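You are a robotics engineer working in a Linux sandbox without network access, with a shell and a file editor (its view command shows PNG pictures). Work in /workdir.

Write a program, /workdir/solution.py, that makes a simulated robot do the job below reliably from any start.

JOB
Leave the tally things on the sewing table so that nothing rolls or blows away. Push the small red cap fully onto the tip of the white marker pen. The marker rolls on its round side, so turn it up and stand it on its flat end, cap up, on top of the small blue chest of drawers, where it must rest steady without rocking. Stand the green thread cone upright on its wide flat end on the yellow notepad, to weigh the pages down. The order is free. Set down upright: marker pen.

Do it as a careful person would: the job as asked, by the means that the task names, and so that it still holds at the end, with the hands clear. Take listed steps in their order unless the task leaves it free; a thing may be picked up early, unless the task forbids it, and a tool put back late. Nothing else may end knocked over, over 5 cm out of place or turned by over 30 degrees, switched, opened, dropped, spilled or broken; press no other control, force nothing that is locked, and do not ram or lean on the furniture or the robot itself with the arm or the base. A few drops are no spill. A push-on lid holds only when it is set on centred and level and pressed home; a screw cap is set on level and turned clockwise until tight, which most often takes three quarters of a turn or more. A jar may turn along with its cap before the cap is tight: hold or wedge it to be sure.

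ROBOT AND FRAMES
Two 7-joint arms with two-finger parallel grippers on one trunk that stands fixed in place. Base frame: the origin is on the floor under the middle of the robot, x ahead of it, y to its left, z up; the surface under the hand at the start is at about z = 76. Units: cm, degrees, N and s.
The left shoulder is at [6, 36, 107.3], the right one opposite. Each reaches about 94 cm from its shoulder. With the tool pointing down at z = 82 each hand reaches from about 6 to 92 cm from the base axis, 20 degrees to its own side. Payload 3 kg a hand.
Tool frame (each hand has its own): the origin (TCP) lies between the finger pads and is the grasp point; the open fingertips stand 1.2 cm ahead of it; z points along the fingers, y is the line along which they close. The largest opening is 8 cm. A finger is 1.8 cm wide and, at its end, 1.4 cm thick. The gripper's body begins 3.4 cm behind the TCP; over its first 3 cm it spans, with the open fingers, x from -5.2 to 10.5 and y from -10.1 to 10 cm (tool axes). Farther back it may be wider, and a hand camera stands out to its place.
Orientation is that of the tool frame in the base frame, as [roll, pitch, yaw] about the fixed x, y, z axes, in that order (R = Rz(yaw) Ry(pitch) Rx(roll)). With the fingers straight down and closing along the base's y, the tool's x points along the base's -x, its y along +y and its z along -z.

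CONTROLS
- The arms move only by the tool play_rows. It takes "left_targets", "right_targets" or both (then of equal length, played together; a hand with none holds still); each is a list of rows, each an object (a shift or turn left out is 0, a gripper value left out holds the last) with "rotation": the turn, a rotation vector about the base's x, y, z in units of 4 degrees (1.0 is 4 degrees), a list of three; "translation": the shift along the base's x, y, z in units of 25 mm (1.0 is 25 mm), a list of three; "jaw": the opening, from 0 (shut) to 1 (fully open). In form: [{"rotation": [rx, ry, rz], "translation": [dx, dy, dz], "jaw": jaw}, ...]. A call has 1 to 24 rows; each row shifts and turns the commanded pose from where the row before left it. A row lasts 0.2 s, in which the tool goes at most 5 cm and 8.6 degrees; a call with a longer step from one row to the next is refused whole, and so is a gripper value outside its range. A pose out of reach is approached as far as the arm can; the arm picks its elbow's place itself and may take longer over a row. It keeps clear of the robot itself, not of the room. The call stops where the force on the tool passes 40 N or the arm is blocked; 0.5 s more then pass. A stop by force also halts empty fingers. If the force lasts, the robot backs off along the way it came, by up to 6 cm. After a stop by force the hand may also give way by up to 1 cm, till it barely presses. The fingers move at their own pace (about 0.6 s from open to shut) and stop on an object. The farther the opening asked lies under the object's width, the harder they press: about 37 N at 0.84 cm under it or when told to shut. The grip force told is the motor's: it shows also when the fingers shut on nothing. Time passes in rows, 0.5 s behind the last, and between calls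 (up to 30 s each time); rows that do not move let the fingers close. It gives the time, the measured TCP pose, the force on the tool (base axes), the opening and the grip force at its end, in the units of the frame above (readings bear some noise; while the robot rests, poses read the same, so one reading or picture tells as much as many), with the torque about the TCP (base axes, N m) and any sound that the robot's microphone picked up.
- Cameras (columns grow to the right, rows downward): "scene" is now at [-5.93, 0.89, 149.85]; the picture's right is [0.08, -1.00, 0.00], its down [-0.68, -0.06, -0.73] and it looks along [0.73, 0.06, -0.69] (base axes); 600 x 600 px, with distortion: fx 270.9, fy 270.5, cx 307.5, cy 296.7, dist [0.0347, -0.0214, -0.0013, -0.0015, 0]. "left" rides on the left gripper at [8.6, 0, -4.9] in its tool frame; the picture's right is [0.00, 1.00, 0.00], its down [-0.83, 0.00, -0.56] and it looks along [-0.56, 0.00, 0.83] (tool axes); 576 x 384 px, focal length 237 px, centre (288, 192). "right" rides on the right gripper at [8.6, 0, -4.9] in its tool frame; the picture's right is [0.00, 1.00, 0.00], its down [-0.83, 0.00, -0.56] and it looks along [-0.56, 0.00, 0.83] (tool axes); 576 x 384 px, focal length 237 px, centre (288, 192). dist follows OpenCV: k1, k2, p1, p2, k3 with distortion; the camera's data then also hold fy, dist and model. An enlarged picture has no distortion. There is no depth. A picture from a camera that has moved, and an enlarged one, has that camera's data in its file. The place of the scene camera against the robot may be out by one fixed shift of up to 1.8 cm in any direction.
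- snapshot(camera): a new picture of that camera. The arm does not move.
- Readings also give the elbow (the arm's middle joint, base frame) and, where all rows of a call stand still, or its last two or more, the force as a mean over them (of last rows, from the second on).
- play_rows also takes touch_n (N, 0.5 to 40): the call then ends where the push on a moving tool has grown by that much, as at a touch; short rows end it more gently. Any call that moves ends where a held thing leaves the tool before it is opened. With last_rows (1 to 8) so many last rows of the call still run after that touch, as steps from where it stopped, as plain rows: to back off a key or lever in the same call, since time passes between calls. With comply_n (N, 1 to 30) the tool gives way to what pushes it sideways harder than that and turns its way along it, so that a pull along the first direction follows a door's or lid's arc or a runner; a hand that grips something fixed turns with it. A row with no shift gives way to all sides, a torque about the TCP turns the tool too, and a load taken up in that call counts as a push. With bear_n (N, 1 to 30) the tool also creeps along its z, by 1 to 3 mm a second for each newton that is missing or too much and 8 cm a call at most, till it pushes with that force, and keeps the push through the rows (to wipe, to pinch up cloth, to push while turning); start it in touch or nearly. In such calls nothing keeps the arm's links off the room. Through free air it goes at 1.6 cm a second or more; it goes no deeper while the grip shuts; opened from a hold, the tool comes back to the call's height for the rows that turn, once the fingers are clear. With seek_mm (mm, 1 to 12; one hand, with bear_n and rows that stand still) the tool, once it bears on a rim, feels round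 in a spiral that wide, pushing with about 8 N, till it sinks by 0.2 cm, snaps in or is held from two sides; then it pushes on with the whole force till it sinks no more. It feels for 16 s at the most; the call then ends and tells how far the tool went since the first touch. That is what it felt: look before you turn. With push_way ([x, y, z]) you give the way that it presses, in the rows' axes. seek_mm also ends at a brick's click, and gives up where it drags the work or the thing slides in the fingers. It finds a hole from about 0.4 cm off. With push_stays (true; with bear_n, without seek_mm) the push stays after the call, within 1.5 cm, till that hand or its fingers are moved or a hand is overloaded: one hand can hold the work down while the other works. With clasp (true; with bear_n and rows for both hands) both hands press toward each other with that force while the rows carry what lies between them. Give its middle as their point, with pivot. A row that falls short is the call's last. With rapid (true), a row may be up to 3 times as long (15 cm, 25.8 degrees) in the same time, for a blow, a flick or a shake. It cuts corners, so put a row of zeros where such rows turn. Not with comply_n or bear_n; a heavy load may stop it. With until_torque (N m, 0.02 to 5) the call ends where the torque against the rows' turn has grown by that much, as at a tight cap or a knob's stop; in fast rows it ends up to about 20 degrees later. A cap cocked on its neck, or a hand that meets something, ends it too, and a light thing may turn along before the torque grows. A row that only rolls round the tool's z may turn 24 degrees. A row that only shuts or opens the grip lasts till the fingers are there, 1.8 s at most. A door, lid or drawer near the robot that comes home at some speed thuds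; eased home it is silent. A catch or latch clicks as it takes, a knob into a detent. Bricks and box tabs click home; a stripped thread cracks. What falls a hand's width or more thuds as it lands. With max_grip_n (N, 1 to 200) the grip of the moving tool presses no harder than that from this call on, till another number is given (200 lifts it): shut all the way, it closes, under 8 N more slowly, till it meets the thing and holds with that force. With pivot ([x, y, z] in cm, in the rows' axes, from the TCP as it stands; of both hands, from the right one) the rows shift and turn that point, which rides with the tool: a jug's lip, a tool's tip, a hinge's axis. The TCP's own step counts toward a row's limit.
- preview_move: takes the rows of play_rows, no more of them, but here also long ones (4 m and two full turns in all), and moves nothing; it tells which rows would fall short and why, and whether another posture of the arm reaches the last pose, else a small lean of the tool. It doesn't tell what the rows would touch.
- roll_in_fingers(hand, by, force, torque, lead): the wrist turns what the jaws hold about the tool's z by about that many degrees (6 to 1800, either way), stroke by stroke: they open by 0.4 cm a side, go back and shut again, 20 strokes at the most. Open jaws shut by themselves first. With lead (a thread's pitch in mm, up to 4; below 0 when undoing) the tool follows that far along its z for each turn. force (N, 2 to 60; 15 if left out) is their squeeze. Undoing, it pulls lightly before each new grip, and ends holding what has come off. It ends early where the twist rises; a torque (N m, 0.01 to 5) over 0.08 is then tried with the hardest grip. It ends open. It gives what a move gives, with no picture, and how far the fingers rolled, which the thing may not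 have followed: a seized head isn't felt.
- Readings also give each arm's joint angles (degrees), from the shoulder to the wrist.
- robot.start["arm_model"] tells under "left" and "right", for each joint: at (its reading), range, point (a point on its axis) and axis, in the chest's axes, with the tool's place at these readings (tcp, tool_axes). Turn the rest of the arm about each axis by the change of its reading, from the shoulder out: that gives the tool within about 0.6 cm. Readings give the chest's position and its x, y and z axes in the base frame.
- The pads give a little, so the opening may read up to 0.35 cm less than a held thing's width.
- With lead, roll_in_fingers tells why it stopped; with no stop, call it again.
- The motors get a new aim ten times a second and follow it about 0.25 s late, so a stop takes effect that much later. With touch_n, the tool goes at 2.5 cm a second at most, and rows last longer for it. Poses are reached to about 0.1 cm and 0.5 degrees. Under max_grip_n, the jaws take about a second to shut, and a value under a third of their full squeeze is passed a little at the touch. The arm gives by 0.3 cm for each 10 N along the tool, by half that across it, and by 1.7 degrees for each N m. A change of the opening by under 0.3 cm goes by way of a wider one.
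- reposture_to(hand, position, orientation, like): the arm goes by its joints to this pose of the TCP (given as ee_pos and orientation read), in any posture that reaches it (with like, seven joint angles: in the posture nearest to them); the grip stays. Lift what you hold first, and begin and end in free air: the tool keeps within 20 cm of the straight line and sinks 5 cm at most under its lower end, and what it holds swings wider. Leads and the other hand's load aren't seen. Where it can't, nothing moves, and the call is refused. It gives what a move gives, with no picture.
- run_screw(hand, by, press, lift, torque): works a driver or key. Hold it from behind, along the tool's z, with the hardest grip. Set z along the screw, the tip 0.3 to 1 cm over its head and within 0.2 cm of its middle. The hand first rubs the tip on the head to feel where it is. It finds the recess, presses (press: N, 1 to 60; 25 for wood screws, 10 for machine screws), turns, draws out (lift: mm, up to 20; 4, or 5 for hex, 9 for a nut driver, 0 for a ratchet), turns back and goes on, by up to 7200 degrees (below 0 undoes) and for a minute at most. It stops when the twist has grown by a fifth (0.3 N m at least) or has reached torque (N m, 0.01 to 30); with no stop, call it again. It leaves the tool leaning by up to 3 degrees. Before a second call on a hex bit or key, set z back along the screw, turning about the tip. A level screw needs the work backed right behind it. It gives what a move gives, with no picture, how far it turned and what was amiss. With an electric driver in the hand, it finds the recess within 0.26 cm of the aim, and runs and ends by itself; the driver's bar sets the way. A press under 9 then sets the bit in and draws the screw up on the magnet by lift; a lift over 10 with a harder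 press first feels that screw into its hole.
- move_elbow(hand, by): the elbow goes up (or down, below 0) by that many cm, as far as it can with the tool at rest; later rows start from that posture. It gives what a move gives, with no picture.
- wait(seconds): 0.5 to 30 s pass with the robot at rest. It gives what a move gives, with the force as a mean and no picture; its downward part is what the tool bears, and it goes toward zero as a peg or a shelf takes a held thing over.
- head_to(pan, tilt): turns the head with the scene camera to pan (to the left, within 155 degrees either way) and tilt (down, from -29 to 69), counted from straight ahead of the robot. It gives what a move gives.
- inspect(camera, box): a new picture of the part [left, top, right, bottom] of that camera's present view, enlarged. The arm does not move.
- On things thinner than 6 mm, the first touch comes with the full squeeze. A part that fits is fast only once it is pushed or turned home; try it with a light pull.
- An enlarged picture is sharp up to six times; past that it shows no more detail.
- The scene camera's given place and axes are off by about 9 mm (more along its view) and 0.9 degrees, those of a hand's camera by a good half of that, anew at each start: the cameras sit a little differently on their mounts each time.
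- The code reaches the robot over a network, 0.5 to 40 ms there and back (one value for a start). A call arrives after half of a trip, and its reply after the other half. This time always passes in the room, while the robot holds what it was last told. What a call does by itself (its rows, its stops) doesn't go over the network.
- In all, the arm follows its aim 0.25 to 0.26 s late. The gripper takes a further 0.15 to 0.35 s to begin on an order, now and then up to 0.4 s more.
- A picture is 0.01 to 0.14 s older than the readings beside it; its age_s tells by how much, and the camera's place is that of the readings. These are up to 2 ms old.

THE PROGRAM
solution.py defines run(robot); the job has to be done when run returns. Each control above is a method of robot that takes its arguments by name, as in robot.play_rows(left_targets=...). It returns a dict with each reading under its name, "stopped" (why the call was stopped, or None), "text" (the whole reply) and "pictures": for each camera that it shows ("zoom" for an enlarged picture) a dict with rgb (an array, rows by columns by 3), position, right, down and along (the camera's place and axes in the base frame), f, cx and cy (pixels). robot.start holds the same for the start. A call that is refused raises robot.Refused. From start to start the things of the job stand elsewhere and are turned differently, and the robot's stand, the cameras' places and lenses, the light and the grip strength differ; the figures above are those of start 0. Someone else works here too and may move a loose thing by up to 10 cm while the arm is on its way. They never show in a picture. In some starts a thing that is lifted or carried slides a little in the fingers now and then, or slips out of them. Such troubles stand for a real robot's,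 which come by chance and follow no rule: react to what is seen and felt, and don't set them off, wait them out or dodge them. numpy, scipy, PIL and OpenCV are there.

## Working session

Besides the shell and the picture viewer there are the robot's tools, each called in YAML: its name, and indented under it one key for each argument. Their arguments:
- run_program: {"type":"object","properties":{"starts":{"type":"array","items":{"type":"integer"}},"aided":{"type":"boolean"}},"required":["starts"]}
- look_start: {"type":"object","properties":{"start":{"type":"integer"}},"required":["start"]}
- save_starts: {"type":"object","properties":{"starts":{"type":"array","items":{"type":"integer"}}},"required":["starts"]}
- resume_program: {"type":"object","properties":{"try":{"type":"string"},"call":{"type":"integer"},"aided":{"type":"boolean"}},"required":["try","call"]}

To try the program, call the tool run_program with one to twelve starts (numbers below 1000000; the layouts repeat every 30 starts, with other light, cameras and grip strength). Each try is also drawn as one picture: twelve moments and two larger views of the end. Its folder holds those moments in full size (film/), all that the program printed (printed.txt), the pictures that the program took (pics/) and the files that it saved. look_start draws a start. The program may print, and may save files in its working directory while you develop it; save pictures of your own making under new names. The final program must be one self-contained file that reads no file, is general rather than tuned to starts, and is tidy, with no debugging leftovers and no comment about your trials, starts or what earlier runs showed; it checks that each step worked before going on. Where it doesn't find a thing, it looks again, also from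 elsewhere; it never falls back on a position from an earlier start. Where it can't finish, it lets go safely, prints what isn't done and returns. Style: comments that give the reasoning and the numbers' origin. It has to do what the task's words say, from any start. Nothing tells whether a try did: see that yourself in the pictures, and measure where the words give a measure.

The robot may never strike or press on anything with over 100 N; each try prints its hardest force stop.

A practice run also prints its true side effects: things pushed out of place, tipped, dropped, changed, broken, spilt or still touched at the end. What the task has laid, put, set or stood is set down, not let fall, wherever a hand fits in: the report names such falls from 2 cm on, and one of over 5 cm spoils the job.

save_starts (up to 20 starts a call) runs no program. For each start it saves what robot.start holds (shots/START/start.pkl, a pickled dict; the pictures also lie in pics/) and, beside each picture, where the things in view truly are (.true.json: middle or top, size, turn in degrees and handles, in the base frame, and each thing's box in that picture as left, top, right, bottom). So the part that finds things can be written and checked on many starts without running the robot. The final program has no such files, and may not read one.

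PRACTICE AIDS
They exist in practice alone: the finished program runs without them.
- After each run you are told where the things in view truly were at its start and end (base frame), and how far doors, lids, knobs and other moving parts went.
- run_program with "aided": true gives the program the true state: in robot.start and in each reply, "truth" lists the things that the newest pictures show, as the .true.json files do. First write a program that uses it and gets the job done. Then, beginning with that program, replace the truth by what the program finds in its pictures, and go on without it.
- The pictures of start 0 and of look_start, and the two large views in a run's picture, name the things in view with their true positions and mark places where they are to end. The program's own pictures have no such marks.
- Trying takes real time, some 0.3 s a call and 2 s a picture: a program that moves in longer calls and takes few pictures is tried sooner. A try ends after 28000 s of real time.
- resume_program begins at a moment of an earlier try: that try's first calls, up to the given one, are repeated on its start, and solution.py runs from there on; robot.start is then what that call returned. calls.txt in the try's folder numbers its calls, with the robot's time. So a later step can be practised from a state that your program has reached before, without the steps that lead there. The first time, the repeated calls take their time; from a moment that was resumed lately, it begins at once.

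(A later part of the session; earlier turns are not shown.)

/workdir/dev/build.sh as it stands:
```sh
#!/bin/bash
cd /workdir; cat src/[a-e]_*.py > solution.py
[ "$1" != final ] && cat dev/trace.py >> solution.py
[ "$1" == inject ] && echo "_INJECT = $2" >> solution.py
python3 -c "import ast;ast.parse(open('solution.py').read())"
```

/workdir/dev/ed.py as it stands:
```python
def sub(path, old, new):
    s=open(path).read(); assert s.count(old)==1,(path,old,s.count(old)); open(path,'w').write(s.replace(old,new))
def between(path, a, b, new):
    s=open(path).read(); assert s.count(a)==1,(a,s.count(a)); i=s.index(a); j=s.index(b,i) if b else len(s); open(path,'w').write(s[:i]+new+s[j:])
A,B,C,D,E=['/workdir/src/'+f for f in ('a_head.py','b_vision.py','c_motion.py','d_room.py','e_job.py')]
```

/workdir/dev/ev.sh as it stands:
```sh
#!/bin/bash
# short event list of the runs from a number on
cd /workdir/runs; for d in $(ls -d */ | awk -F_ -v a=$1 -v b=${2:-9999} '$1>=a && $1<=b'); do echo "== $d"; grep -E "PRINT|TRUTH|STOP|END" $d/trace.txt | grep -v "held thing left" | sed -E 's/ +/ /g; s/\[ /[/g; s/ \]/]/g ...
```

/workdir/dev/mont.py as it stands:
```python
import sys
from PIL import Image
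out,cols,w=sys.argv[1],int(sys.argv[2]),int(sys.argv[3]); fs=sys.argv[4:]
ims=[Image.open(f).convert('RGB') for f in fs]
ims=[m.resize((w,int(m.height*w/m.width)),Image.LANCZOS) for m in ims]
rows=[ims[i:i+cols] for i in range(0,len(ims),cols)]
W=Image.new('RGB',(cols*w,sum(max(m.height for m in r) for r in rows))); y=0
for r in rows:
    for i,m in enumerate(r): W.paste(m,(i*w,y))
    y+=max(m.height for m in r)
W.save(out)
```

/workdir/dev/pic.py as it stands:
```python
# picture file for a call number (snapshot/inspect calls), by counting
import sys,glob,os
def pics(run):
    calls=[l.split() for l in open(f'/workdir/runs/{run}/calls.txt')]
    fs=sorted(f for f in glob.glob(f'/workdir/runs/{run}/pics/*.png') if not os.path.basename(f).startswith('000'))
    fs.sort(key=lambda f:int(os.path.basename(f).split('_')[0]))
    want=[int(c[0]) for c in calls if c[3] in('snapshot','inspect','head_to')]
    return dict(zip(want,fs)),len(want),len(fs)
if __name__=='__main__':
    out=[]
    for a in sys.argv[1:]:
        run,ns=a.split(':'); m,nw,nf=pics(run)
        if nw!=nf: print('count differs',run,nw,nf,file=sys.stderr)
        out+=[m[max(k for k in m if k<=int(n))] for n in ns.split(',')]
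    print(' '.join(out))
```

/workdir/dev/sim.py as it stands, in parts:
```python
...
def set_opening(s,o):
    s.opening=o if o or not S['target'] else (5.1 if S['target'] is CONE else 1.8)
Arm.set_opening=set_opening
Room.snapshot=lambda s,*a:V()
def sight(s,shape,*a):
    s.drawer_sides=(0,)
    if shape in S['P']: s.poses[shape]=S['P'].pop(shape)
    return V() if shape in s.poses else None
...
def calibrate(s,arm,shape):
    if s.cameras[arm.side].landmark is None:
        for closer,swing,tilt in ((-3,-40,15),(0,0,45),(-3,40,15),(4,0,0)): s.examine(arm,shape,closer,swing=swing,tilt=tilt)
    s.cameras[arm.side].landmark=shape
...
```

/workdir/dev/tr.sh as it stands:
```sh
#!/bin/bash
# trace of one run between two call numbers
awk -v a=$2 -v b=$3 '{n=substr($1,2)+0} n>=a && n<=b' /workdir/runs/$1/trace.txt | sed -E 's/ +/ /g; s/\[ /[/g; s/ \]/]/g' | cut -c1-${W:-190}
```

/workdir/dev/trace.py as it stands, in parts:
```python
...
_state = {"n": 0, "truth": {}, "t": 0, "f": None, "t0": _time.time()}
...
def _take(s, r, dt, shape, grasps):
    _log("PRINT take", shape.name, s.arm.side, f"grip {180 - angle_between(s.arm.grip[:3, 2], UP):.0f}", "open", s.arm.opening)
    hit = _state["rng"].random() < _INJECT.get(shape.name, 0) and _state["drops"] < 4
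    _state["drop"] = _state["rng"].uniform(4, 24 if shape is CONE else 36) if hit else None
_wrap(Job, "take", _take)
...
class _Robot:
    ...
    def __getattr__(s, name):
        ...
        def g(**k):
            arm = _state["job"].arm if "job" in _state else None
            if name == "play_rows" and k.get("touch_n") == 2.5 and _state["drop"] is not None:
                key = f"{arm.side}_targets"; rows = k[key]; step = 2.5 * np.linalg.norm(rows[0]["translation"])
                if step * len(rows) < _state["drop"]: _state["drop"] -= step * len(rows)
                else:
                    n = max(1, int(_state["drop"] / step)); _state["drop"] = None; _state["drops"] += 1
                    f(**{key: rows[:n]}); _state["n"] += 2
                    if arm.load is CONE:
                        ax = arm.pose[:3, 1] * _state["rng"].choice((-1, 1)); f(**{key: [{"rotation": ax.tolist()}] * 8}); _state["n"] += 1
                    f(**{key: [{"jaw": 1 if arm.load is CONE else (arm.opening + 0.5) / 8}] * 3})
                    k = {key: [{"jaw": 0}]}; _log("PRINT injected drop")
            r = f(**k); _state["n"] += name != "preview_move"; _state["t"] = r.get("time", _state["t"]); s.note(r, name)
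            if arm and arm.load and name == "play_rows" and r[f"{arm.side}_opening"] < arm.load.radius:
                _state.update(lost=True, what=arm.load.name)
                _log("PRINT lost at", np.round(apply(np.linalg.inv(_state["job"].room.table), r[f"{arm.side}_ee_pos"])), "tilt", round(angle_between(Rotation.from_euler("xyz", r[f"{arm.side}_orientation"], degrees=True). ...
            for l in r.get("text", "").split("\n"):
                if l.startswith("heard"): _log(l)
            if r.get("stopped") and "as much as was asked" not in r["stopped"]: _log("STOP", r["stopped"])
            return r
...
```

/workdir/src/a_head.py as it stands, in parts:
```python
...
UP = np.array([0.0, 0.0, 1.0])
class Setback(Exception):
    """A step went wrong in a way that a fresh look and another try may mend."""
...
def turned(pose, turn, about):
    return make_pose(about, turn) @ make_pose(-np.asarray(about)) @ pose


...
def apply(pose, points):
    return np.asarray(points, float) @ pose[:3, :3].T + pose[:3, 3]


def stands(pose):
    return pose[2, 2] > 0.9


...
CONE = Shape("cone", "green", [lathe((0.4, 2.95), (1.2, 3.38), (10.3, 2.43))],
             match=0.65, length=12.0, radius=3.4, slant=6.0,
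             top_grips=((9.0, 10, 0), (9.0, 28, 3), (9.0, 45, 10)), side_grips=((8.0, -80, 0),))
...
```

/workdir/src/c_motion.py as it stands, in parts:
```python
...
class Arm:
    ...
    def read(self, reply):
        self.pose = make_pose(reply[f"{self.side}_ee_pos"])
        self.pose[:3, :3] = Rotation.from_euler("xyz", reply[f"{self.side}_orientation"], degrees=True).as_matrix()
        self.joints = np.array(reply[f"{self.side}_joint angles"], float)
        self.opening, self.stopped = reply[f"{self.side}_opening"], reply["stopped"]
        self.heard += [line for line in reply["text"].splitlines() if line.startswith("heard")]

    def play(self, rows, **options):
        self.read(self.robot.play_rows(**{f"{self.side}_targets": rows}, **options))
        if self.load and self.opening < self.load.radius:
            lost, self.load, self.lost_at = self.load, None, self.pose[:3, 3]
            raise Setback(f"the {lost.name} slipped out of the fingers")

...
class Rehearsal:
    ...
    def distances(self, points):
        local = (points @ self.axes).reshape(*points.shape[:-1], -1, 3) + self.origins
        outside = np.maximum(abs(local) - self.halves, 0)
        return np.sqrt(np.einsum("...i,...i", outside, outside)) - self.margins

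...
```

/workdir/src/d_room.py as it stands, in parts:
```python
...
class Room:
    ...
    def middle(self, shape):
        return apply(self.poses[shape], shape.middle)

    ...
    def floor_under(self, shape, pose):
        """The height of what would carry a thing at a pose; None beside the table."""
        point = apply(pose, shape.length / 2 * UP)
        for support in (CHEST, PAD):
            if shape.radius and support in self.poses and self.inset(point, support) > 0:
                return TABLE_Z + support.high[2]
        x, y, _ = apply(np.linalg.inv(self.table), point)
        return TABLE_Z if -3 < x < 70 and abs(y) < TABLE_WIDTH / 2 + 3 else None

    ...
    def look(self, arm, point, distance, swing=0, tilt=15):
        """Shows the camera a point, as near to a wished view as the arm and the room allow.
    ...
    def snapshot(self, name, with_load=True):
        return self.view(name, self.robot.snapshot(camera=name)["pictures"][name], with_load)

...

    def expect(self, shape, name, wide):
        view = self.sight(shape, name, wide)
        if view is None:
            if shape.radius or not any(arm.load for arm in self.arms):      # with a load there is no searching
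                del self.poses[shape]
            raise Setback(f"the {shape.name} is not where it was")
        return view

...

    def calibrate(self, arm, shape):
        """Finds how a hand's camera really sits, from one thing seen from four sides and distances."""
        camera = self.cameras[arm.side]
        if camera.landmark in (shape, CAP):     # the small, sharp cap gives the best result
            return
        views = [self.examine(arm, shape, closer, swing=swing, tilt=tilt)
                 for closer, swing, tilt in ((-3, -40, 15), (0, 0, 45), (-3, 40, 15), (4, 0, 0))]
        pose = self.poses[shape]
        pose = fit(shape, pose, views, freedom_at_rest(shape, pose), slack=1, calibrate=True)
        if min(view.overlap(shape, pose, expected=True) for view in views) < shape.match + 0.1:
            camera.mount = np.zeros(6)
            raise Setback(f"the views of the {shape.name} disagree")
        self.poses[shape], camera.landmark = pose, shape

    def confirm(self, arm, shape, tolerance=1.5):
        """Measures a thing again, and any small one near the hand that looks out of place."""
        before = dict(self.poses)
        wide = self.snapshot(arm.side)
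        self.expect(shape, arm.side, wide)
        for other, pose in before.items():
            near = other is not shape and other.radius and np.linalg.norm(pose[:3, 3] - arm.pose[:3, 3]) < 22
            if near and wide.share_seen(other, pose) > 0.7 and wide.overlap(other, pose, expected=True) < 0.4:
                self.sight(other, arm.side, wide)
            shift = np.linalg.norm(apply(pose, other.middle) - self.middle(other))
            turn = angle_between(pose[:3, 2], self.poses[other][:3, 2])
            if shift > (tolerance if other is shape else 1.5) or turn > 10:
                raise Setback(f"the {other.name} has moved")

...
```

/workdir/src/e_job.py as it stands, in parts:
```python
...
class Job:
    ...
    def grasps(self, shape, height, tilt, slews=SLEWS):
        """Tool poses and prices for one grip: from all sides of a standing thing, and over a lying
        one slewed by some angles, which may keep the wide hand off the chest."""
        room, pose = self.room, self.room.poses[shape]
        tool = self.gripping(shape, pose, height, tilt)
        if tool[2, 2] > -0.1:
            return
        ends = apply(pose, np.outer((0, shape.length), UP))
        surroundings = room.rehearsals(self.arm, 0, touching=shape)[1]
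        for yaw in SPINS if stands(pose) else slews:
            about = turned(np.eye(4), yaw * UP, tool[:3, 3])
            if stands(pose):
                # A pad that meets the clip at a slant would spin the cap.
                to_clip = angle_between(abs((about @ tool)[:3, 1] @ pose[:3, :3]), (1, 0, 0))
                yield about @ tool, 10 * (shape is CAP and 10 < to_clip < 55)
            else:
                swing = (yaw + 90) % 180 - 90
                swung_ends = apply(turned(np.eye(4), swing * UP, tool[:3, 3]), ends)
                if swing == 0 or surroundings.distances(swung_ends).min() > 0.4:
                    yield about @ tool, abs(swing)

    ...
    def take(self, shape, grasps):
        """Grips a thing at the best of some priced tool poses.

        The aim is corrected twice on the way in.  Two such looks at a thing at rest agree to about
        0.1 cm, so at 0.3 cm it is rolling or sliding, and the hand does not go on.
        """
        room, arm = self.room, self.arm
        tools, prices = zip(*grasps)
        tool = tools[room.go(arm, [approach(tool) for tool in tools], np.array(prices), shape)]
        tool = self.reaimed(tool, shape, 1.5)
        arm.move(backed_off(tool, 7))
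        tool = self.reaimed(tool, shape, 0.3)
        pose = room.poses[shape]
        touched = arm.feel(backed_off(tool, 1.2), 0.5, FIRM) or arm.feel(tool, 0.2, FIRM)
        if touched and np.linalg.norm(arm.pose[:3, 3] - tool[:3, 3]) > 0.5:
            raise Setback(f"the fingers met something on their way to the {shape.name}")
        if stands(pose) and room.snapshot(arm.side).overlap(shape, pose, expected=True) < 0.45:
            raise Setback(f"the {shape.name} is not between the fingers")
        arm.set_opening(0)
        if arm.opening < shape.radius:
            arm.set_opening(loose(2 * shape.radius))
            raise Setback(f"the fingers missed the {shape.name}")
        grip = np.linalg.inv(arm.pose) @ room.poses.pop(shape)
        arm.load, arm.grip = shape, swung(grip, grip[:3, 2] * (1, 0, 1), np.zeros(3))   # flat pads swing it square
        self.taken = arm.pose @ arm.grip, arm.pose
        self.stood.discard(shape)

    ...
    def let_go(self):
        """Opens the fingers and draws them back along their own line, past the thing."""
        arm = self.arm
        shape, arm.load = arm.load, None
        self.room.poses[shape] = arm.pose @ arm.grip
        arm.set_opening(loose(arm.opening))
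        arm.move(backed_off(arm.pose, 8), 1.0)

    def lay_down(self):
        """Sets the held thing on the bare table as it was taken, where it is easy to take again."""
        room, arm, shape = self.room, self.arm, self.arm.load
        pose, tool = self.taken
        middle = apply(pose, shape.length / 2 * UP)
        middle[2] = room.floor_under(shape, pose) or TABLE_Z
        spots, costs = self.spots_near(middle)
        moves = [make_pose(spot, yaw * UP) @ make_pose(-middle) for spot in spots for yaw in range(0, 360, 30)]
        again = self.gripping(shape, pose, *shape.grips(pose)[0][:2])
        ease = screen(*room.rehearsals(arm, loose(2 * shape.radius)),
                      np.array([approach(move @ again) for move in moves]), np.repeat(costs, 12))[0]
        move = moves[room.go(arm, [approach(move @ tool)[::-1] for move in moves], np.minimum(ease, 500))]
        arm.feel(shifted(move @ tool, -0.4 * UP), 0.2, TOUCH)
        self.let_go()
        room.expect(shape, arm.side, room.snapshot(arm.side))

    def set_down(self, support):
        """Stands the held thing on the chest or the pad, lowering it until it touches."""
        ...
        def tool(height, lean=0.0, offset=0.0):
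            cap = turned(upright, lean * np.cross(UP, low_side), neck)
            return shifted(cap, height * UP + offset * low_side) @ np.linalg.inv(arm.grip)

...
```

View /tmp/m.png

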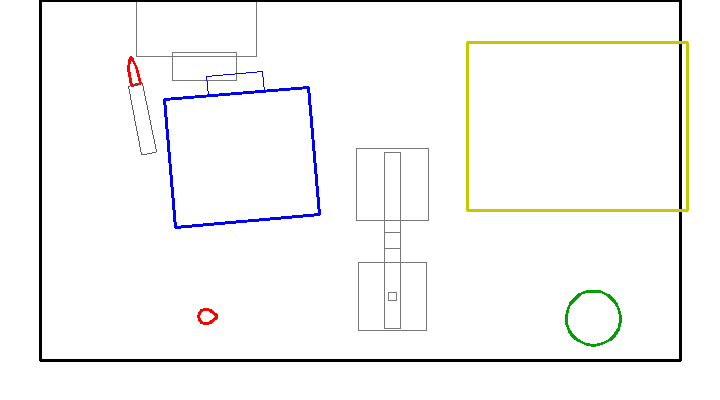

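```bash
cd /workdir && cat > /tmp/e3.py <<'EOF'
exec(open('/workdir/dev/ed.py').read())
between(D, '    def expect(self, shape, name, wide):', '    def calibrate(self, arm, shape):', '''    def lose(self, shape):
        """Gives up a thing's place, so that it is sought anew; with a load, the chest's and the pad's stay."""
        if shape.radius or not any(arm.load for arm in self.arms):
            del self.poses[shape]
        raise Setback(f"the {shape.name} is not where it was")

    def examine(self, arm, shape, closer=0, swing=0, tilt=15):
        """Takes a look at all of a thing; again if it is somewhere else, and from aside if it is hidden."""
        for other_swing in (swing - 50, swing + 50, None):
            aim = self.middle(shape)
            self.look(arm, aim, 1.5 * shape.reach + 9 - closer, swing, tilt)
            view = self.sight(shape, arm.side, self.snapshot(arm.side))
            if view is None:
                swing = other_swing
            elif np.linalg.norm(self.middle(shape) - aim) < 3:
                break
        return view or self.lose(shape)

''')
sub(D, '''        self.expect(shape, arm.side, wide)
''', '''        if not self.sight(shape, arm.side, wide):
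            self.lose(shape)
''')
sub(D, '''        """The height of what would carry a thing at a pose; None beside the table."""
''', '''        """The height of what would carry a thing at a pose; None beside the table or out of reach."""
''')
sub(D, "if -3 < x < 70 and", "if -3 < x < 53 and")
sub(E, '''        self.let_go()
        room.expect(shape, arm.side, room.snapshot(arm.side))
''', '''        self.let_go()
        if not room.sight(shape, arm.side, room.snapshot(arm.side)):
            room.lose(shape)
''')
sub(E, '''        ends = apply(pose, np.outer((0, shape.length), UP))
''', '''        axis = apply(pose, np.outer(np.linspace(0, shape.length, 7), UP))
''')
sub(E, '''                swing = (yaw + 90) % 180 - 90
                swung_ends = apply(turned(np.eye(4), swing * UP, tool[:3, 3]), ends)
                if swing == 0 or surroundings.distances(swung_ends).min() > 0.4:
''', '''                # The closing pads swing the thing square to them, which must not knock anything.
                swing = (yaw + 90) % 180 - 90
                swung_axis = apply(turned(np.eye(4), swing * UP, tool[:3, 3]), axis)
                if swing == 0 or surroundings.distances(swung_axis).min() > 0.5:
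''')
sub(E, '''        arm.set_opening(0)
        if arm.opening < shape.radius:
''', '''        if not stands(pose):    # under 8 N the fingers close slowly, and flick nothing that lies askew
            arm.play([{"jaw": 0}], max_grip_n=7)
        arm.play([{"jaw": 0}], max_grip_n=200)
        if arm.opening < shape.radius:
''')
EOF
python3 /tmp/e3.py; grep -n "expect(" src/*.py; awk 'length > 120 {print FILENAME": "FNR": "length}' src/*.py
python3 - <<'EOF'
s=open('/workdir/dev/sim.py').read()
if 'Arm.play=' not in s:
    s=s.replace("Arm.set_opening=set_opening\n","Arm.set_opening=set_opening\nArm.play=lambda s,*a,**k:set_opening(s,0)\n"); open('/workdir/dev/sim.py','w').write(s)
s=open('/workdir/dev/trace.py').read()
s=s.replace('"open", s.arm.opening)\n    hit','"open", s.arm.opening, "N", _state["gf"])\n    hit')
s=s.replace('r = f(**k); _state["n"] +=','r = f(**k); _state["gf"] = arm and r.get(f"{arm.side}_grip_force"); _state["n"] +=')
s=s.replace('.uniform(4, 24 if shape is CONE else 36)','.uniform(4, 24 if shape is CONE else 28)')
open('/workdir/dev/trace.py','w').write(s)
EOF
OMP_NUM_THREADS=1 python3 dev/sim.py 5 22 14 | cut -c1-100;  dev/build.sh inject '{"cap":0.4,"marker":0.5,"cone":0.2}'
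```

```text
5 [True, True] ['cone@10', 'mark@88', 'cap@32'] cone len 33 top 10 edge 9 | mark len 35 top 21 edge 
22 [True, True] ['cone@45', 'mark@78', 'cap@20'] cone len 40 top 10 edge 5 | mark len 36 top 21 edge
14 [True, True] ['cone@10', 'mark@88', 'cap@32'] cone len 32 top 10 edge 5 | mark len 38 top 24 edge
```

run_program:
  starts: [35,41,49,52,56,44,38,43]
  aided: true

```text
start 35: the program ran to its end; ended at 289 s after 215 calls; force stops 0; side effects: none; picture: runs/037_start35/film.png
truly, at the start (base frame, cm): marker pen middle [61.9, 25.9, 76.9], turned 124.0 degrees; small parts chest middle [70.5, 8.1, 82.1], turned -1.0 degrees; green thread cone middle [60.0, -22.6, 82.0], turned -90.0 degrees; tally pad middle [85.7, -32.7, 76.4], turned 71.0 degrees; red thread cone middle [73.5, -9.0, 89.0], turned 180.0 degrees; marker cap middle [58.0, 14.8, 78.3], turned 180.0 degrees; handwheel middle [88.3, 14.5, 96.2], turned to 0.0 degrees (shut 0.0, open 360.0); bobbin winder latch middle [93.3, 11.9, 102.0], turned to -35.0 degrees (shut -35.0, open 10.0)
truly, at the end (base frame, cm): marker pen middle [70.5, 8.1, 94.3], turned -100.0 degrees; small parts chest middle [70.5, 8.1, 82.1], turned -1.0 degrees; green thread cone middle [86.9, -33.1, 82.8], turned -85.0 degrees; tally pad middle [85.7, -32.7, 76.4], turned 71.0 degrees
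truly, parts that move: handwheel turns from 0 (shut) to 360 (open) degrees: 0 at the start, 0 to 0 on the way, 0 at the end; bobbin winder latch turns from -35 (shut) to 10 (open) degrees: -35 at the start, -35 to -35 on the way, -35 at the end; lower parts drawer slides from 0 (shut) to 110 (open) mm: 0 at the start, 0 to 0 on the way, 0 at the end; stitch length dial turns from -105 (shut) to 105 (open) degrees: -15 at the start, -15 to -15 on the way, -15 at the end; reverse lever turns from 0 (shut) to 25 (open) degrees: -0 at the start, -0 to -0 on the way, -0 at the end; bobbin winder spindle turns from 0 (shut) to 360 (open) degrees: 0 at the start, 0 to 0 on the way, 0 at the end; upper parts drawer slides from 0 (shut) to 110 (open) mm: 0 at the start, 0 to 0 on the way, 0 at the end; speed dial turns from -90 (shut) to 90 (open) degrees: 0 at the start, 0 to 0 on the way, 0 at the end

start 41: the program ran to its end; ended at 297 s after 223 calls; force stops 0; side effects: none; picture: runs/037_start41/film.png
truly, at the start (base frame, cm): marker pen middle [61.9, 35.9, 76.9], turned 124.0 degrees; small parts chest middle [74.0, 19.0, 82.1], turned 180.0 degrees; green thread cone middle [55.8, -31.6, 82.0], turned -108.0 degrees; tally pad middle [86.9, -19.5, 76.4], turned -79.0 degrees; marker cap middle [58.0, 24.8, 78.3], turned 180.0 degrees; upper parts drawer middle [73.3, 19.0, 83.7], slid to 0.0 (shut 0.0, open 11.0); red thread cone middle [73.5, 1.0, 89.0], turned 180.0 degrees; lower parts drawer middle [73.3, 19.0, 77.9], slid to 0.0 (shut 0.0, open 11.0); handwheel middle [88.3, 24.5, 96.2], turned to 0.0 degrees (shut 0.0, open 360.0); bobbin winder spindle middle [96.5, 22.4, 101.4], turned to 0.0 degrees (shut 0.0, open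 360.0)
truly, at the end (base frame, cm): marker pen middle [73.5, 19.0, 94.3], turned -119.0 degrees; small parts chest middle [74.0, 19.0, 82.1], turned 180.0 degrees; green thread cone middle [86.0, -19.7, 82.8], turned -35.0 degrees; tally pad middle [86.9, -19.5, 76.4], turned -79.0 degrees
truly, parts that move: upper parts drawer slides from 0 (shut) to 110 (open) mm: 0 at the start, 0 to 0 on the way, 0 at the end; lower parts drawer slides from 0 (shut) to 110 (open) mm: 0 at the start, 0 to 0 on the way, 0 at the end; handwheel turns from 0 (shut) to 360 (open) degrees: 0 at the start, 0 to 0 on the way, 0 at the end; bobbin winder spindle turns from 0 (shut) to 360 (open) degrees: 0 at the start, 0 to 0 on the way, 0 at the end; bobbin winder latch turns from -35 (shut) to 10 (open) degrees: -35 at the start, -35 to -35 on the way, -35 at the end; speed dial turns from -90 (shut) to 90 (open) degrees: 0 at the start, 0 to 0 on the way, 0 at the end; stitch length dial turns from -105 (shut) to 105 (open) degrees: -15 at the start, -15 to -15 on the way, -15 at the end; reverse lever turns from 0 (shut) to 25 (open) degrees: -0 at the start, -0 to -0 on the way, -0 at the end

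start 49: the program ran to its end; ended at 449 s after 318 calls; force stops 0; side effects: none; picture: runs/037_start49/film.png
truly, at the start (base frame, cm): marker pen middle [61.8, 25.9, 76.9], turned 124.0 degrees; small parts chest middle [71.9, 7.6, 82.1], turned -105.0 degrees; green thread cone middle [56.6, -20.9, 82.0], turned -180.0 degrees; tally pad middle [78.5, -31.8, 76.4], turned -160.0 degrees; red thread cone middle [73.5, -9.0, 89.0], turned -180.0 degrees; handwheel middle [88.3, 14.5, 96.2], turned to 0.0 degrees (shut 0.0, open 360.0); speed dial middle [93.9, 18.6, 103.7], turned to 0.0 degrees (shut -90.0, open 90.0); bobbin winder latch middle [93.3, 11.9, 102.0], turned to -35.0 degrees (shut -35.0, open 10.0); upper parts drawer middle [71.7, 6.9, 83.7], slid to 0.0 (shut 0.0, open 11.0); marker cap middle [58.0, 14.8, 78.3], turned -180.0 degrees; bobbin winder spindle middle [96.5, 12.4, 101.4], turned to 0.0 degrees (shut 0.0, open 360.0); lower parts drawer middle [71.7, 6.9, 77.9], slid to 0.0 (shut 0.0, open 11.0); stitch length dial middle [96.5, 20.7, 92.8], turned to -15.0 degrees (shut -105.0, open 105.0); reverse lever middle [96.2, 21.1, 86.8], turned to -0.0 degrees (shut 0.0, open 25.0)
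truly, at the end (base frame, cm): marker pen middle [72.3, 8.4, 94.3], turned -35.0 degrees; small parts chest middle [71.9, 7.6, 82.1], turned -106.0 degrees; green thread cone middle [78.4, -30.8, 82.8], turned -164.0 degrees; tally pad middle [78.5, -31.8, 76.4], turned -160.0 degrees
truly, parts that move: handwheel turns from 0 (shut) to 360 (open) degrees: 0 at the start, 0 to 0 on the way, 0 at the end; speed dial turns from -90 (shut) to 90 (open) degrees: 0 at the start, 0 to 0 on the way, 0 at the end; bobbin winder latch turns from -35 (shut) to 10 (open) degrees: -35 at the start, -35 to -35 on the way, -35 at the end; upper parts drawer slides from 0 (shut) to 110 (open) mm: 0 at the start, 0 to 0 on the way, 0 at the end; bobbin winder spindle turns from 0 (shut) to 360 (open) degrees: 0 at the start, 0 to 0 on the way, 0 at the end; lower parts drawer slides from 0 (shut) to 110 (open) mm: 0 at the start, 0 to 0 on the way, 0 at the end; stitch length dial turns from -105 (shut) to 105 (open) degrees: -15 at the start, -15 to -15 on the way, -15 at the end; reverse lever turns from 0 (shut) to 25 (open) degrees: -0 at the start, -0 to -0 on the way, -0 at the end

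start 52: the program ran to its end; ended at 239 s after 177 calls; force stops 0; side effects: none; picture: runs/037_start52/film.png
truly, at the start (base frame, cm): marker pen middle [61.9, 30.9, 76.9], turned 124.0 degrees; small parts chest middle [71.1, 12.9, 82.1], turned 165.0 degrees; green thread cone middle [57.4, -26.6, 82.0], turned 175.0 degrees; tally pad middle [96.3, -30.5, 76.4], turned 89.0 degrees; marker cap middle [58.0, 19.8, 78.3], turned 180.0 degrees; upper parts drawer middle [70.4, 13.1, 83.7], slid to 0.0 (shut 0.0, open 11.0); red thread cone middle [73.5, -4.0, 89.0], turned 180.0 degrees; lower parts drawer middle [70.4, 13.1, 77.9], slid to 0.0 (shut 0.0, open 11.0); handwheel middle [88.3, 19.5, 96.2], turned to 0.0 degrees (shut 0.0, open 360.0)
truly, at the end (base frame, cm): marker pen middle [70.7, 12.6, 94.3], turned 91.0 degrees; small parts chest middle [71.1, 12.9, 82.1], turned 165.0 degrees; green thread cone middle [95.2, -28.5, 82.8], turned -141.0 degrees; tally pad middle [96.3, -30.5, 76.4], turned 89.0 degrees
truly, parts that move: upper parts drawer slides from 0 (shut) to 110 (open) mm: 0 at the start, 0 to 0 on the way, 0 at the end; lower parts drawer slides from 0 (shut) to 110 (open) mm: 0 at the start, 0 to 0 on the way, 0 at the end; handwheel turns from 0 (shut) to 360 (open) degrees: 0 at the start, 0 to 0 on the way, 0 at the end; stitch length dial turns from -105 (shut) to 105 (open) degrees: -15 at the start, -15 to -15 on the way, -15 at the end; reverse lever turns from 0 (shut) to 25 (open) degrees: -0 at the start, -0 to -0 on the way, -0 at the end; bobbin winder latch turns from -35 (shut) to 10 (open) degrees: -35 at the start, -35 to -35 on the way, -35 at the end; speed dial turns from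 -90 (shut) to 90 (open) degrees: 0 at the start, 0 to 0 on the way, 0 at the end; bobbin winder spindle turns from 0 (shut) to 360 (open) degrees: 0 at the start, 0 to 0 on the way, 0 at the end

start 56: the program ran to its end; ended at 298 s after 216 calls; force stops 0; side effects: none; picture: runs/037_start56/film.png
truly, at the start (base frame, cm): marker pen middle [66.8, 35.9, 76.9], turned 124.0 degrees; small parts chest middle [83.5, 15.7, 82.1], turned 98.0 degrees; green thread cone middle [61.6, -9.2, 82.0], turned 38.0 degrees; tally pad middle [82.2, -23.4, 76.4], turned -174.0 degrees; marker cap middle [63.0, 24.8, 78.3], turned -180.0 degrees; red thread cone middle [78.5, 1.0, 89.0], turned -180.0 degrees; upper parts drawer middle [83.4, 16.4, 83.7], slid to 0.0 (shut 0.0, open 11.0)
truly, at the end (base frame, cm): marker pen middle [82.0, 15.3, 94.3], turned -114.0 degrees; small parts chest middle [83.5, 15.7, 82.1], turned 98.0 degrees; green thread cone middle [82.4, -22.3, 82.8], turned 54.0 degrees; tally pad middle [82.2, -23.4, 76.4], turned -173.0 degrees
truly, parts that move: upper parts drawer slides from 0 (shut) to 110 (open) mm: 0 at the start, 0 to 0 on the way, 0 at the end; lower parts drawer slides from 0 (shut) to 110 (open) mm: 0 at the start, 0 to 0 on the way, 0 at the end; handwheel turns from 0 (shut) to 360 (open) degrees: 0 at the start, 0 to 0 on the way, 0 at the end; stitch length dial turns from -105 (shut) to 105 (open) degrees: -15 at the start, -15 to -15 on the way, -15 at the end; reverse lever turns from 0 (shut) to 25 (open) degrees: -0 at the start, -0 to -0 on the way, -0 at the end; bobbin winder latch turns from -35 (shut) to 10 (open) degrees: -35 at the start, -35 to -35 on the way, -35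 at the end; speed dial turns from -90 (shut) to 90 (open) degrees: 0 at the start, 0 to 0 on the way, 0 at the end; bobbin winder spindle turns from 0 (shut) to 360 (open) degrees: 0 at the start, 0 to 0 on the way, 0 at the end

start 44: the program ran to its end; ended at 513 s after 388 calls; force stops 0; side effects: none; picture: runs/037_start44/film.png
truly, at the start (base frame, cm): marker pen middle [18.3, 69.1, 76.9], turned 169.0 degrees; small parts chest middle [38.7, 61.9, 82.1], turned -128.0 degrees; green thread cone middle [58.3, 23.3, 82.0], turned -122.0 degrees; tally pad middle [76.5, 42.9, 76.4], turned -21.0 degrees; handwheel middle [45.1, 79.7, 96.2], turned to 0.0 degrees (shut 0.0, open 360.0); marker cap middle [23.5, 58.6, 78.3], turned -135.0 degrees; upper parts drawer middle [38.2, 61.3, 83.7], slid to 0.0 (shut 0.0, open 11.0)
truly, at the end (base frame, cm): marker pen middle [36.9, 61.7, 94.3], turned -56.0 degrees; small parts chest middle [38.7, 61.9, 82.1], turned -128.0 degrees; green thread cone middle [76.6, 41.7, 82.8], turned -117.0 degrees; tally pad middle [76.5, 42.9, 76.4], turned -21.0 degrees; marker cap middle [37.1, 61.5, 99.3], turned -136.0 degrees; red thread cone middle [51.3, 52.7, 89.0], turned -135.0 degrees; upper parts drawer middle [38.2, 61.3, 83.7], slid to 0.0 (shut 0.0, open 11.0); lower parts drawer middle [38.2, 61.3, 77.9], slid to 0.0 (shut 0.0, open 11.0); handwheel middle [45.1, 79.7, 96.2], turned to 0.0 degrees (shut 0.0, open 360.0)
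truly, parts that move: handwheel turns from 0 (shut) to 360 (open) degrees: 0 at the start, 0 to 0 on the way, 0 at the end; upper parts drawer slides from 0 (shut) to 110 (open) mm: 0 at the start, 0 to 0 on the way, 0 at the end; lower parts drawer slides from 0 (shut) to 110 (open) mm: 0 at the start, 0 to 0 on the way, 0 at the end; reverse lever turns from 0 (shut) to 25 (open) degrees: -0 at the start, -0 to -0 on the way, -0 at the end; bobbin winder latch turns from -35 (shut) to 10 (open) degrees: -35 at the start, -35 to -35 on the way, -35 at the end; speed dial turns from -90 (shut) to 90 (open) degrees: 0 at the start, 0 to 0 on the way, 0 at the end; stitch length dial turns from -105 (shut) to 105 (open) degrees: -15 at the start, -15 to -15 on the way, -15 at the end; bobbin winder spindle turns from 0 (shut) to 360 (open) degrees: 0 at the start, 0 to 0 on the way, 0 at the end

start 38: the program ran to its end; ended at 329 s after 255 calls; force stops 0; side effects: none; picture: runs/037_start38/film.png
truly, at the start (base frame, cm): marker pen middle [61.9, 30.9, 76.9], turned 124.0 degrees; small parts chest middle [75.6, 13.1, 82.1], turned -67.0 degrees; green thread cone middle [58.7, -22.5, 82.0], turned 165.0 degrees; tally pad middle [78.3, -21.9, 76.4], turned 174.0 degrees; red thread cone middle [73.5, -4.0, 89.0], turned 180.0 degrees; handwheel middle [88.3, 19.5, 96.2], turned to 0.0 degrees (shut 0.0, open 360.0); upper parts drawer middle [75.9, 12.4, 83.7], slid to 0.0 (shut 0.0, open 11.0); bobbin winder latch middle [93.3, 16.9, 102.0], turned to -35.0 degrees (shut -35.0, open 10.0); marker cap middle [58.0, 19.8, 78.3], turned 180.0 degrees; bobbin winder spindle middle [96.5, 17.4, 101.4], turned to 0.0 degrees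 (shut 0.0, open 360.0); lower parts drawer middle [75.9, 12.4, 77.9], slid to 0.0 (shut 0.0, open 11.0); stitch length dial middle [96.5, 25.6, 92.8], turned to -15.0 degrees (shut -105.0, open 105.0); reverse lever middle [96.3, 26.0, 86.8], turned to -0.0 degrees (shut 0.0, open 25.0)
truly, at the end (base frame, cm): marker pen middle [74.5, 13.3, 94.3], turned -96.0 degrees; small parts chest middle [75.6, 13.1, 82.1], turned -67.0 degrees; green thread cone middle [78.6, -20.9, 82.8], turned -129.0 degrees; tally pad middle [78.3, -21.9, 76.4], turned 174.0 degrees
truly, parts that move: handwheel turns from 0 (shut) to 360 (open) degrees: 0 at the start, 0 to 0 on the way, 0 at the end; upper parts drawer slides from 0 (shut) to 110 (open) mm: 0 at the start, 0 to 0 on the way, 0 at the end; bobbin winder latch turns from -35 (shut) to 10 (open) degrees: -35 at the start, -35 to -35 on the way, -35 at the end; bobbin winder spindle turns from 0 (shut) to 360 (open) degrees: 0 at the start, 0 to 0 on the way, 0 at the end; lower parts drawer slides from 0 (shut) to 110 (open) mm: 0 at the start, 0 to 0 on the way, 0 at the end; stitch length dial turns from -105 (shut) to 105 (open) degrees: -15 at the start, -15 to -15 on the way, -15 at the end; reverse lever turns from 0 (shut) to 25 (open) degrees: -0 at the start, -0 to -0 on the way, -0 at the end; speed dial turns from -90 (shut) to 90 (open) degrees: 0 at the start, 0 to 0 on the way, 0 at the end

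start 43: the program ran to its end; ended at 410 s after 293 calls; force stops 0; side effects: none; picture: runs/037_start43/film.png
truly, at the start (base frame, cm): marker pen middle [61.9, 30.9, 76.9], turned 124.0 degrees; small parts chest middle [76.8, 14.5, 82.1], turned 175.0 degrees; green thread cone middle [56.8, -30.4, 82.0], turned 118.0 degrees; tally pad middle [81.9, -23.2, 76.4], turned 7.0 degrees; red thread cone middle [73.5, -4.0, 89.0], turned 180.0 degrees; marker cap middle [58.0, 19.8, 78.3], turned 180.0 degrees; upper parts drawer middle [76.1, 14.5, 83.7], slid to 0.0 (shut 0.0, open 11.0); handwheel middle [88.3, 19.5, 96.2], turned to 0.0 degrees (shut 0.0, open 360.0); bobbin winder latch middle [93.3, 16.9, 102.0], turned to -35.0 degrees (shut -35.0, open 10.0); lower parts drawer middle [76.1, 14.5, 77.9], slid to 0.0 (shut 0.0, open 11.0)
truly, at the end (base frame, cm): marker pen middle [75.4, 14.4, 94.3], turned 152.0 degrees; small parts chest middle [76.8, 14.5, 82.1], turned 175.0 degrees; green thread cone middle [80.0, -26.4, 82.8], turned 41.0 degrees; tally pad middle [81.9, -23.2, 76.4], turned 7.0 degrees
truly, parts that move: upper parts drawer slides from 0 (shut) to 110 (open) mm: 0 at the start, 0 to 0 on the way, 0 at the end; handwheel turns from 0 (shut) to 360 (open) degrees: 0 at the start, 0 to 0 on the way, 0 at the end; bobbin winder latch turns from -35 (shut) to 10 (open) degrees: -35 at the start, -35 to -35 on the way, -35 at the end; lower parts drawer slides from 0 (shut) to 110 (open) mm: 0 at the start, 0 to 0 on the way, 0 at the end; speed dial turns from -90 (shut) to 90 (open) degrees: 0 at the start, 0 to 0 on the way, 0 at the end; stitch length dial turns from -105 (shut) to 105 (open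) degrees: -15 at the start, -15 to -15 on the way, -15 at the end; reverse lever turns from 0 (shut) to 25 (open) degrees: -0 at the start, -0 to -0 on the way, -0 at the end; bobbin winder spindle turns from 0 (shut) to 360 (open) degrees: 0 at the start, 0 to 0 on the way, 0 at the end
```

```bash
cd /workdir && W=100 dev/ev.sh 37 | grep -v -E "END|slipped out|injected drop|TRUTH|take cone|lean|awkward" | sed -E 's/^\[[0-9]+ /[/'
```

```text
== 037_start35/
[106s] take marker left grip 88 open 1.67 N 21.8
[114s] lost at [10. 30. 9.] tilt 77
[119s] landed [('marker', [10, 31, 1], -121)] chest [18. 14.]
[146s] ! the fingers missed the marker
[178s] take marker left grip 78 open 1.66 N 21.8
[221s] take cap left grip 32 open 2.11 N 21.7
[266s] hook True [0.27, -0.06, -0.18, -0.24, -0.39, -0.66]
[290s] Done.
== 037_start38/
[53s] carry stop 2.5 True [78. -20.95 89.23] goal [78.78 -20.88 89.16] F [0.2 0. 0.3] [20. 42. -1
[53s] ! the right arm met something on its way
[101s] take marker left grip 78 open 1.63 N 35.9
[111s] lost at [15. 27. 15.] tilt 67
[114s] landed [('marker', [16, 28, 1], -122)] chest [25. 14.]
[138s] take marker left grip 97 open 1.64 N 36.1
[145s] lost at [15. 33. 5.] tilt 90
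[151s] landed [('marker', [13, 29, 1], -122)] chest [25. 14.]
[175s] take marker left grip 88 open 1.63 N 30.5
[183s] lost at [12. 26. 9.] tilt 77
[188s] landed [('marker', [14, 30, 1], -108)] chest [25. 14.]
[214s] take marker left grip 88 open 1.62 N 30.7
[257s] take cap left grip 20 open 2.12 N 36.1
[303s] hook True [0.36, -0.09, -0.07, -0.14, -0.33, -0.77]
[329s] Done.
== 037_start41/
[48s] lost at [8. -36. 12.] tilt 32
[52s] landed [('cone', [12, -35, 3], 6)] chest [23. 14.]
[147s] take marker left grip 78 open 1.62 N 35.4
[156s] lost at [11. 30. 8.] tilt 84
[161s] landed [('marker', [13, 31, 1], -166)] chest [23. 14.]
[182s] take marker left grip 78 open 1.61 N 40.8
[226s] take cap left grip 20 open 2.12 N 41.2
[272s] hook True [0.34, 0.04, -0.08, -0.23, -0.42, -0.72]
[297s] Done.
== 037_start43/
[53s] ! the pad has moved
[60s] ! the pad is not where it was
[67s] ! the pad is not where it was
[122s] lost at [31. -25. 12.] tilt 32
[126s] landed [('cone', [28, -22, 4], 155)] chest [25. 14.]
[203s] take marker left grip 78 open 1.66 N 29.2
[216s] lost at [13. 23. 16.] tilt 39
[219s] landed [('marker', [11, 19, 1], -137)] chest [25. 14.]
[248s] take marker left grip 61 open 0.98 N 30.8
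[268s] moved clear
[296s] take marker left grip 78 open 1.63 N 29.9
[340s] take cap left grip 20 open 1.72 N 33.7
[387s] hook True [0.4, -0.09, -0.1, -0.15, -0.4, -0.68]
[410s] Done.
== 037_start44/
[117s] take marker left grip 78 open 1.63 N 22.5
[171s] take cap left grip 32 open 1.76 N 26.1
[182s] lost at [12. 24. 20.] tilt 6
[190s] landed [('cap', [12, 22, 1], 131)] chest [20. 10.]
[216s] take cap left grip 62 open 1.62 N 24
[232s] lost at [16. 24. 9.] tilt 61
[238s] landed [('cap', [1, 21, 1], 12)] chest [20. 10.]
[262s] take cap left grip 71 open 1.95 N 24.9
[285s] moved clear
[316s] take cap left grip 80 open 1.94 N 24.6
[324s] lost at [15. 29. 6.] tilt 96
[330s] landed [('cap', [8, 27, 1], 45)] chest [20. 10.]
[357s] take cap left grip 62 open 1.94 N 25
[383s] hook False [1.15]
[412s] hook False [0.34, 0.18, 0.16, 0.15, 0.2, 0.2]
[442s] hook False [0.36, 0.2, 0.34, 0.29, 0.22, 0.15]
[447s] ! the cap does not go on
[483s] hook True [0.3, 0.15, 0.07, -0.02, -0.23, -0.43]
[513s] Done.
== 037_start49/
[105s] take marker left grip 78 open 1.67 N 22.7
[116s] lost at [11. 28. 18.] tilt 67
[119s] landed [('marker', [20, 25, 1], -152)] chest [19. 12.]
[148s] nudged
[148s] moved clear
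[183s] nudged
[183s] moved clear
[217s] take marker left grip 97 open 1.65 N 21.2
[225s] lost at [11. 35. 5.] tilt 90
[232s] landed [('marker', [10, 31, 1], -107)] chest [19. 12.]
[259s] ! the fingers missed the marker
[299s] take marker left grip 78 open 1.65 N 22.5
[301s] lost at [3. 33. 4.] tilt 90
[308s] landed [('marker', [3, 33, 1], -153)] chest [19. 12.]
[331s] take marker left grip 78 open 1.65 N 22.9
[380s] take cap left grip 20 open 2.12 N 23.2
[426s] hook True [0.35, -0.11, -0.19, -0.32, -0.47, -0.85]
[449s] Done.
== 037_start52/
[92s] ! the marker has moved
[120s] take marker left grip 78 open 1.62 N 26.5
[168s] take cap left grip 20 open 2.1 N 27
[214s] hook True [0.44, 0, -0.1, -0.31, -0.47, -0.75]
[239s] Done.
== 037_start56/
[101s] take marker left grip 78 open 1.64 N 43.4
[110s] lost at [14. 28. 12.] tilt 70
[114s] landed [('marker', [21, 25, 1], -129)] chest [27. 10.]
[139s] take marker left grip 107 open 1.63 N 43
[153s] moved clear
[181s] take marker left grip 78 open 1.63 N 43
[225s] take cap left grip 20 open 2.09 N 43.1
[273s] hook True [0.31, 0.07, 0, -0.2, -0.34, -0.69]
[298s] Done.
```

```bash
cd /workdir && dev/tr.sh 037_start43 0 84 | grep -E "pad|PRINT|load" | cut -c1-160; python3 dev/mont.py /tmp/m.png 3 420 $(python3 dev/pic.py 037_start43:28,46,54)
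```

```text
[3 0s] sight pad left [82.94 -24.1 76.] z[0. 0. 1.] h7 iou 0.95 seen 1.01 | err [1.04 -0.9 0.] true tilt 0 yaw 7.0
[23 25s] sight pad right [82.38 -24.43 76.] z[0. 0. 1.] h6 iou 0.97 seen 1.01 | err [0.48 -1.23 0.] true tilt 0 yaw 7.0
[36 39s] PRINT take cone right grip 10 open 5.08 N 34.3
[37 39s] load cone [1.65 -0.02 8.81] z[-0.18 0. -0.98] h151 tilt 0.0 open 5.08 iou 0.98 | err [0.01 -0.04 0.12] true tilt 0 yaw 117.0
[39 41s] load cone [1.72 -0.04 8.8] z[-0.19 0. -0.98] h148 tilt 0.8 open 5.08 iou 0.98 | err [0. -0.04 0.11] true tilt 0 yaw 117.0
[41 53s] sight pad right [84.84 -24.11 76.] z[0. 0. 1.] h6 iou 0.94 seen 0.71 | err [2.94 -0.91 0.] true tilt 0 yaw 7.0
[41 53s] PRINT Trying again: the pad has moved
[44 57s] load cone [1.79 -0.04 8.73] z[-0.2 0. -0.98] h157 tilt 0.4 open 5.08 iou 0.98 | err [0.02 -0.03 0.15] true tilt 1 yaw 143.0
[46 60s] sight pad right None
[46 60s] PRINT Trying again: the pad is not where it was
[49 65s] load cone [1.77 -0.03 8.74] z[-0.2 0. -0.98] h157 tilt 0.2 open 5.09 iou 0.98 | err [0.08 -0.04 0.12] true tilt 1 yaw 117.0
[51 67s] sight pad right None
[51 67s] PRINT Trying again: the pad is not where it was
[62 92s] sight pad right [82.35 -24.43 76.] z[0. 0. 1.] h6 iou 0.97 seen 1.01 | err [0.45 -1.23 0.] true tilt 0 yaw 7.0
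[75 105s] PRINT take cone right grip 10 open 5.23 N 34.2
[76 105s] load cone [1.51 -0.07 8.83] z[-0.18 0. -0.98] h170 tilt 1.3 open 5.23 iou 0.97 | err [0.05 -0.07 0.08] true tilt 0 yaw 87.0
[78 107s] load cone [1.48 -0.07 8.86] z[-0.17 -0. -0.99] h170 tilt 1.1 open 5.23 iou 0.97 | err [0.07 -0.01 0.04] true tilt 0 yaw 87.0
[80 115s] sight pad right [82.09 -24.42 76.] z[0. 0. 1.] h7 iou 1.00 seen 0.48 | err [0.19 -1.22 0.] true tilt 0 yaw 7.0
[81 115s] load cone [1.49 -0.07 8.87] z[-0.17 -0. -0.99] h170 tilt 0.1 open 5.23 iou 0.97 | err [0.07 -0.05 0.07] true tilt 1 yaw 90.0
[83 116s] load cone [1.49 -0.05 8.89] z[-0.16 0. -0.99] h170 tilt 0.3 open 5.23 iou 0.97 | err [0.04 -0.02 0.07] true tilt 1 yaw 90.0
```

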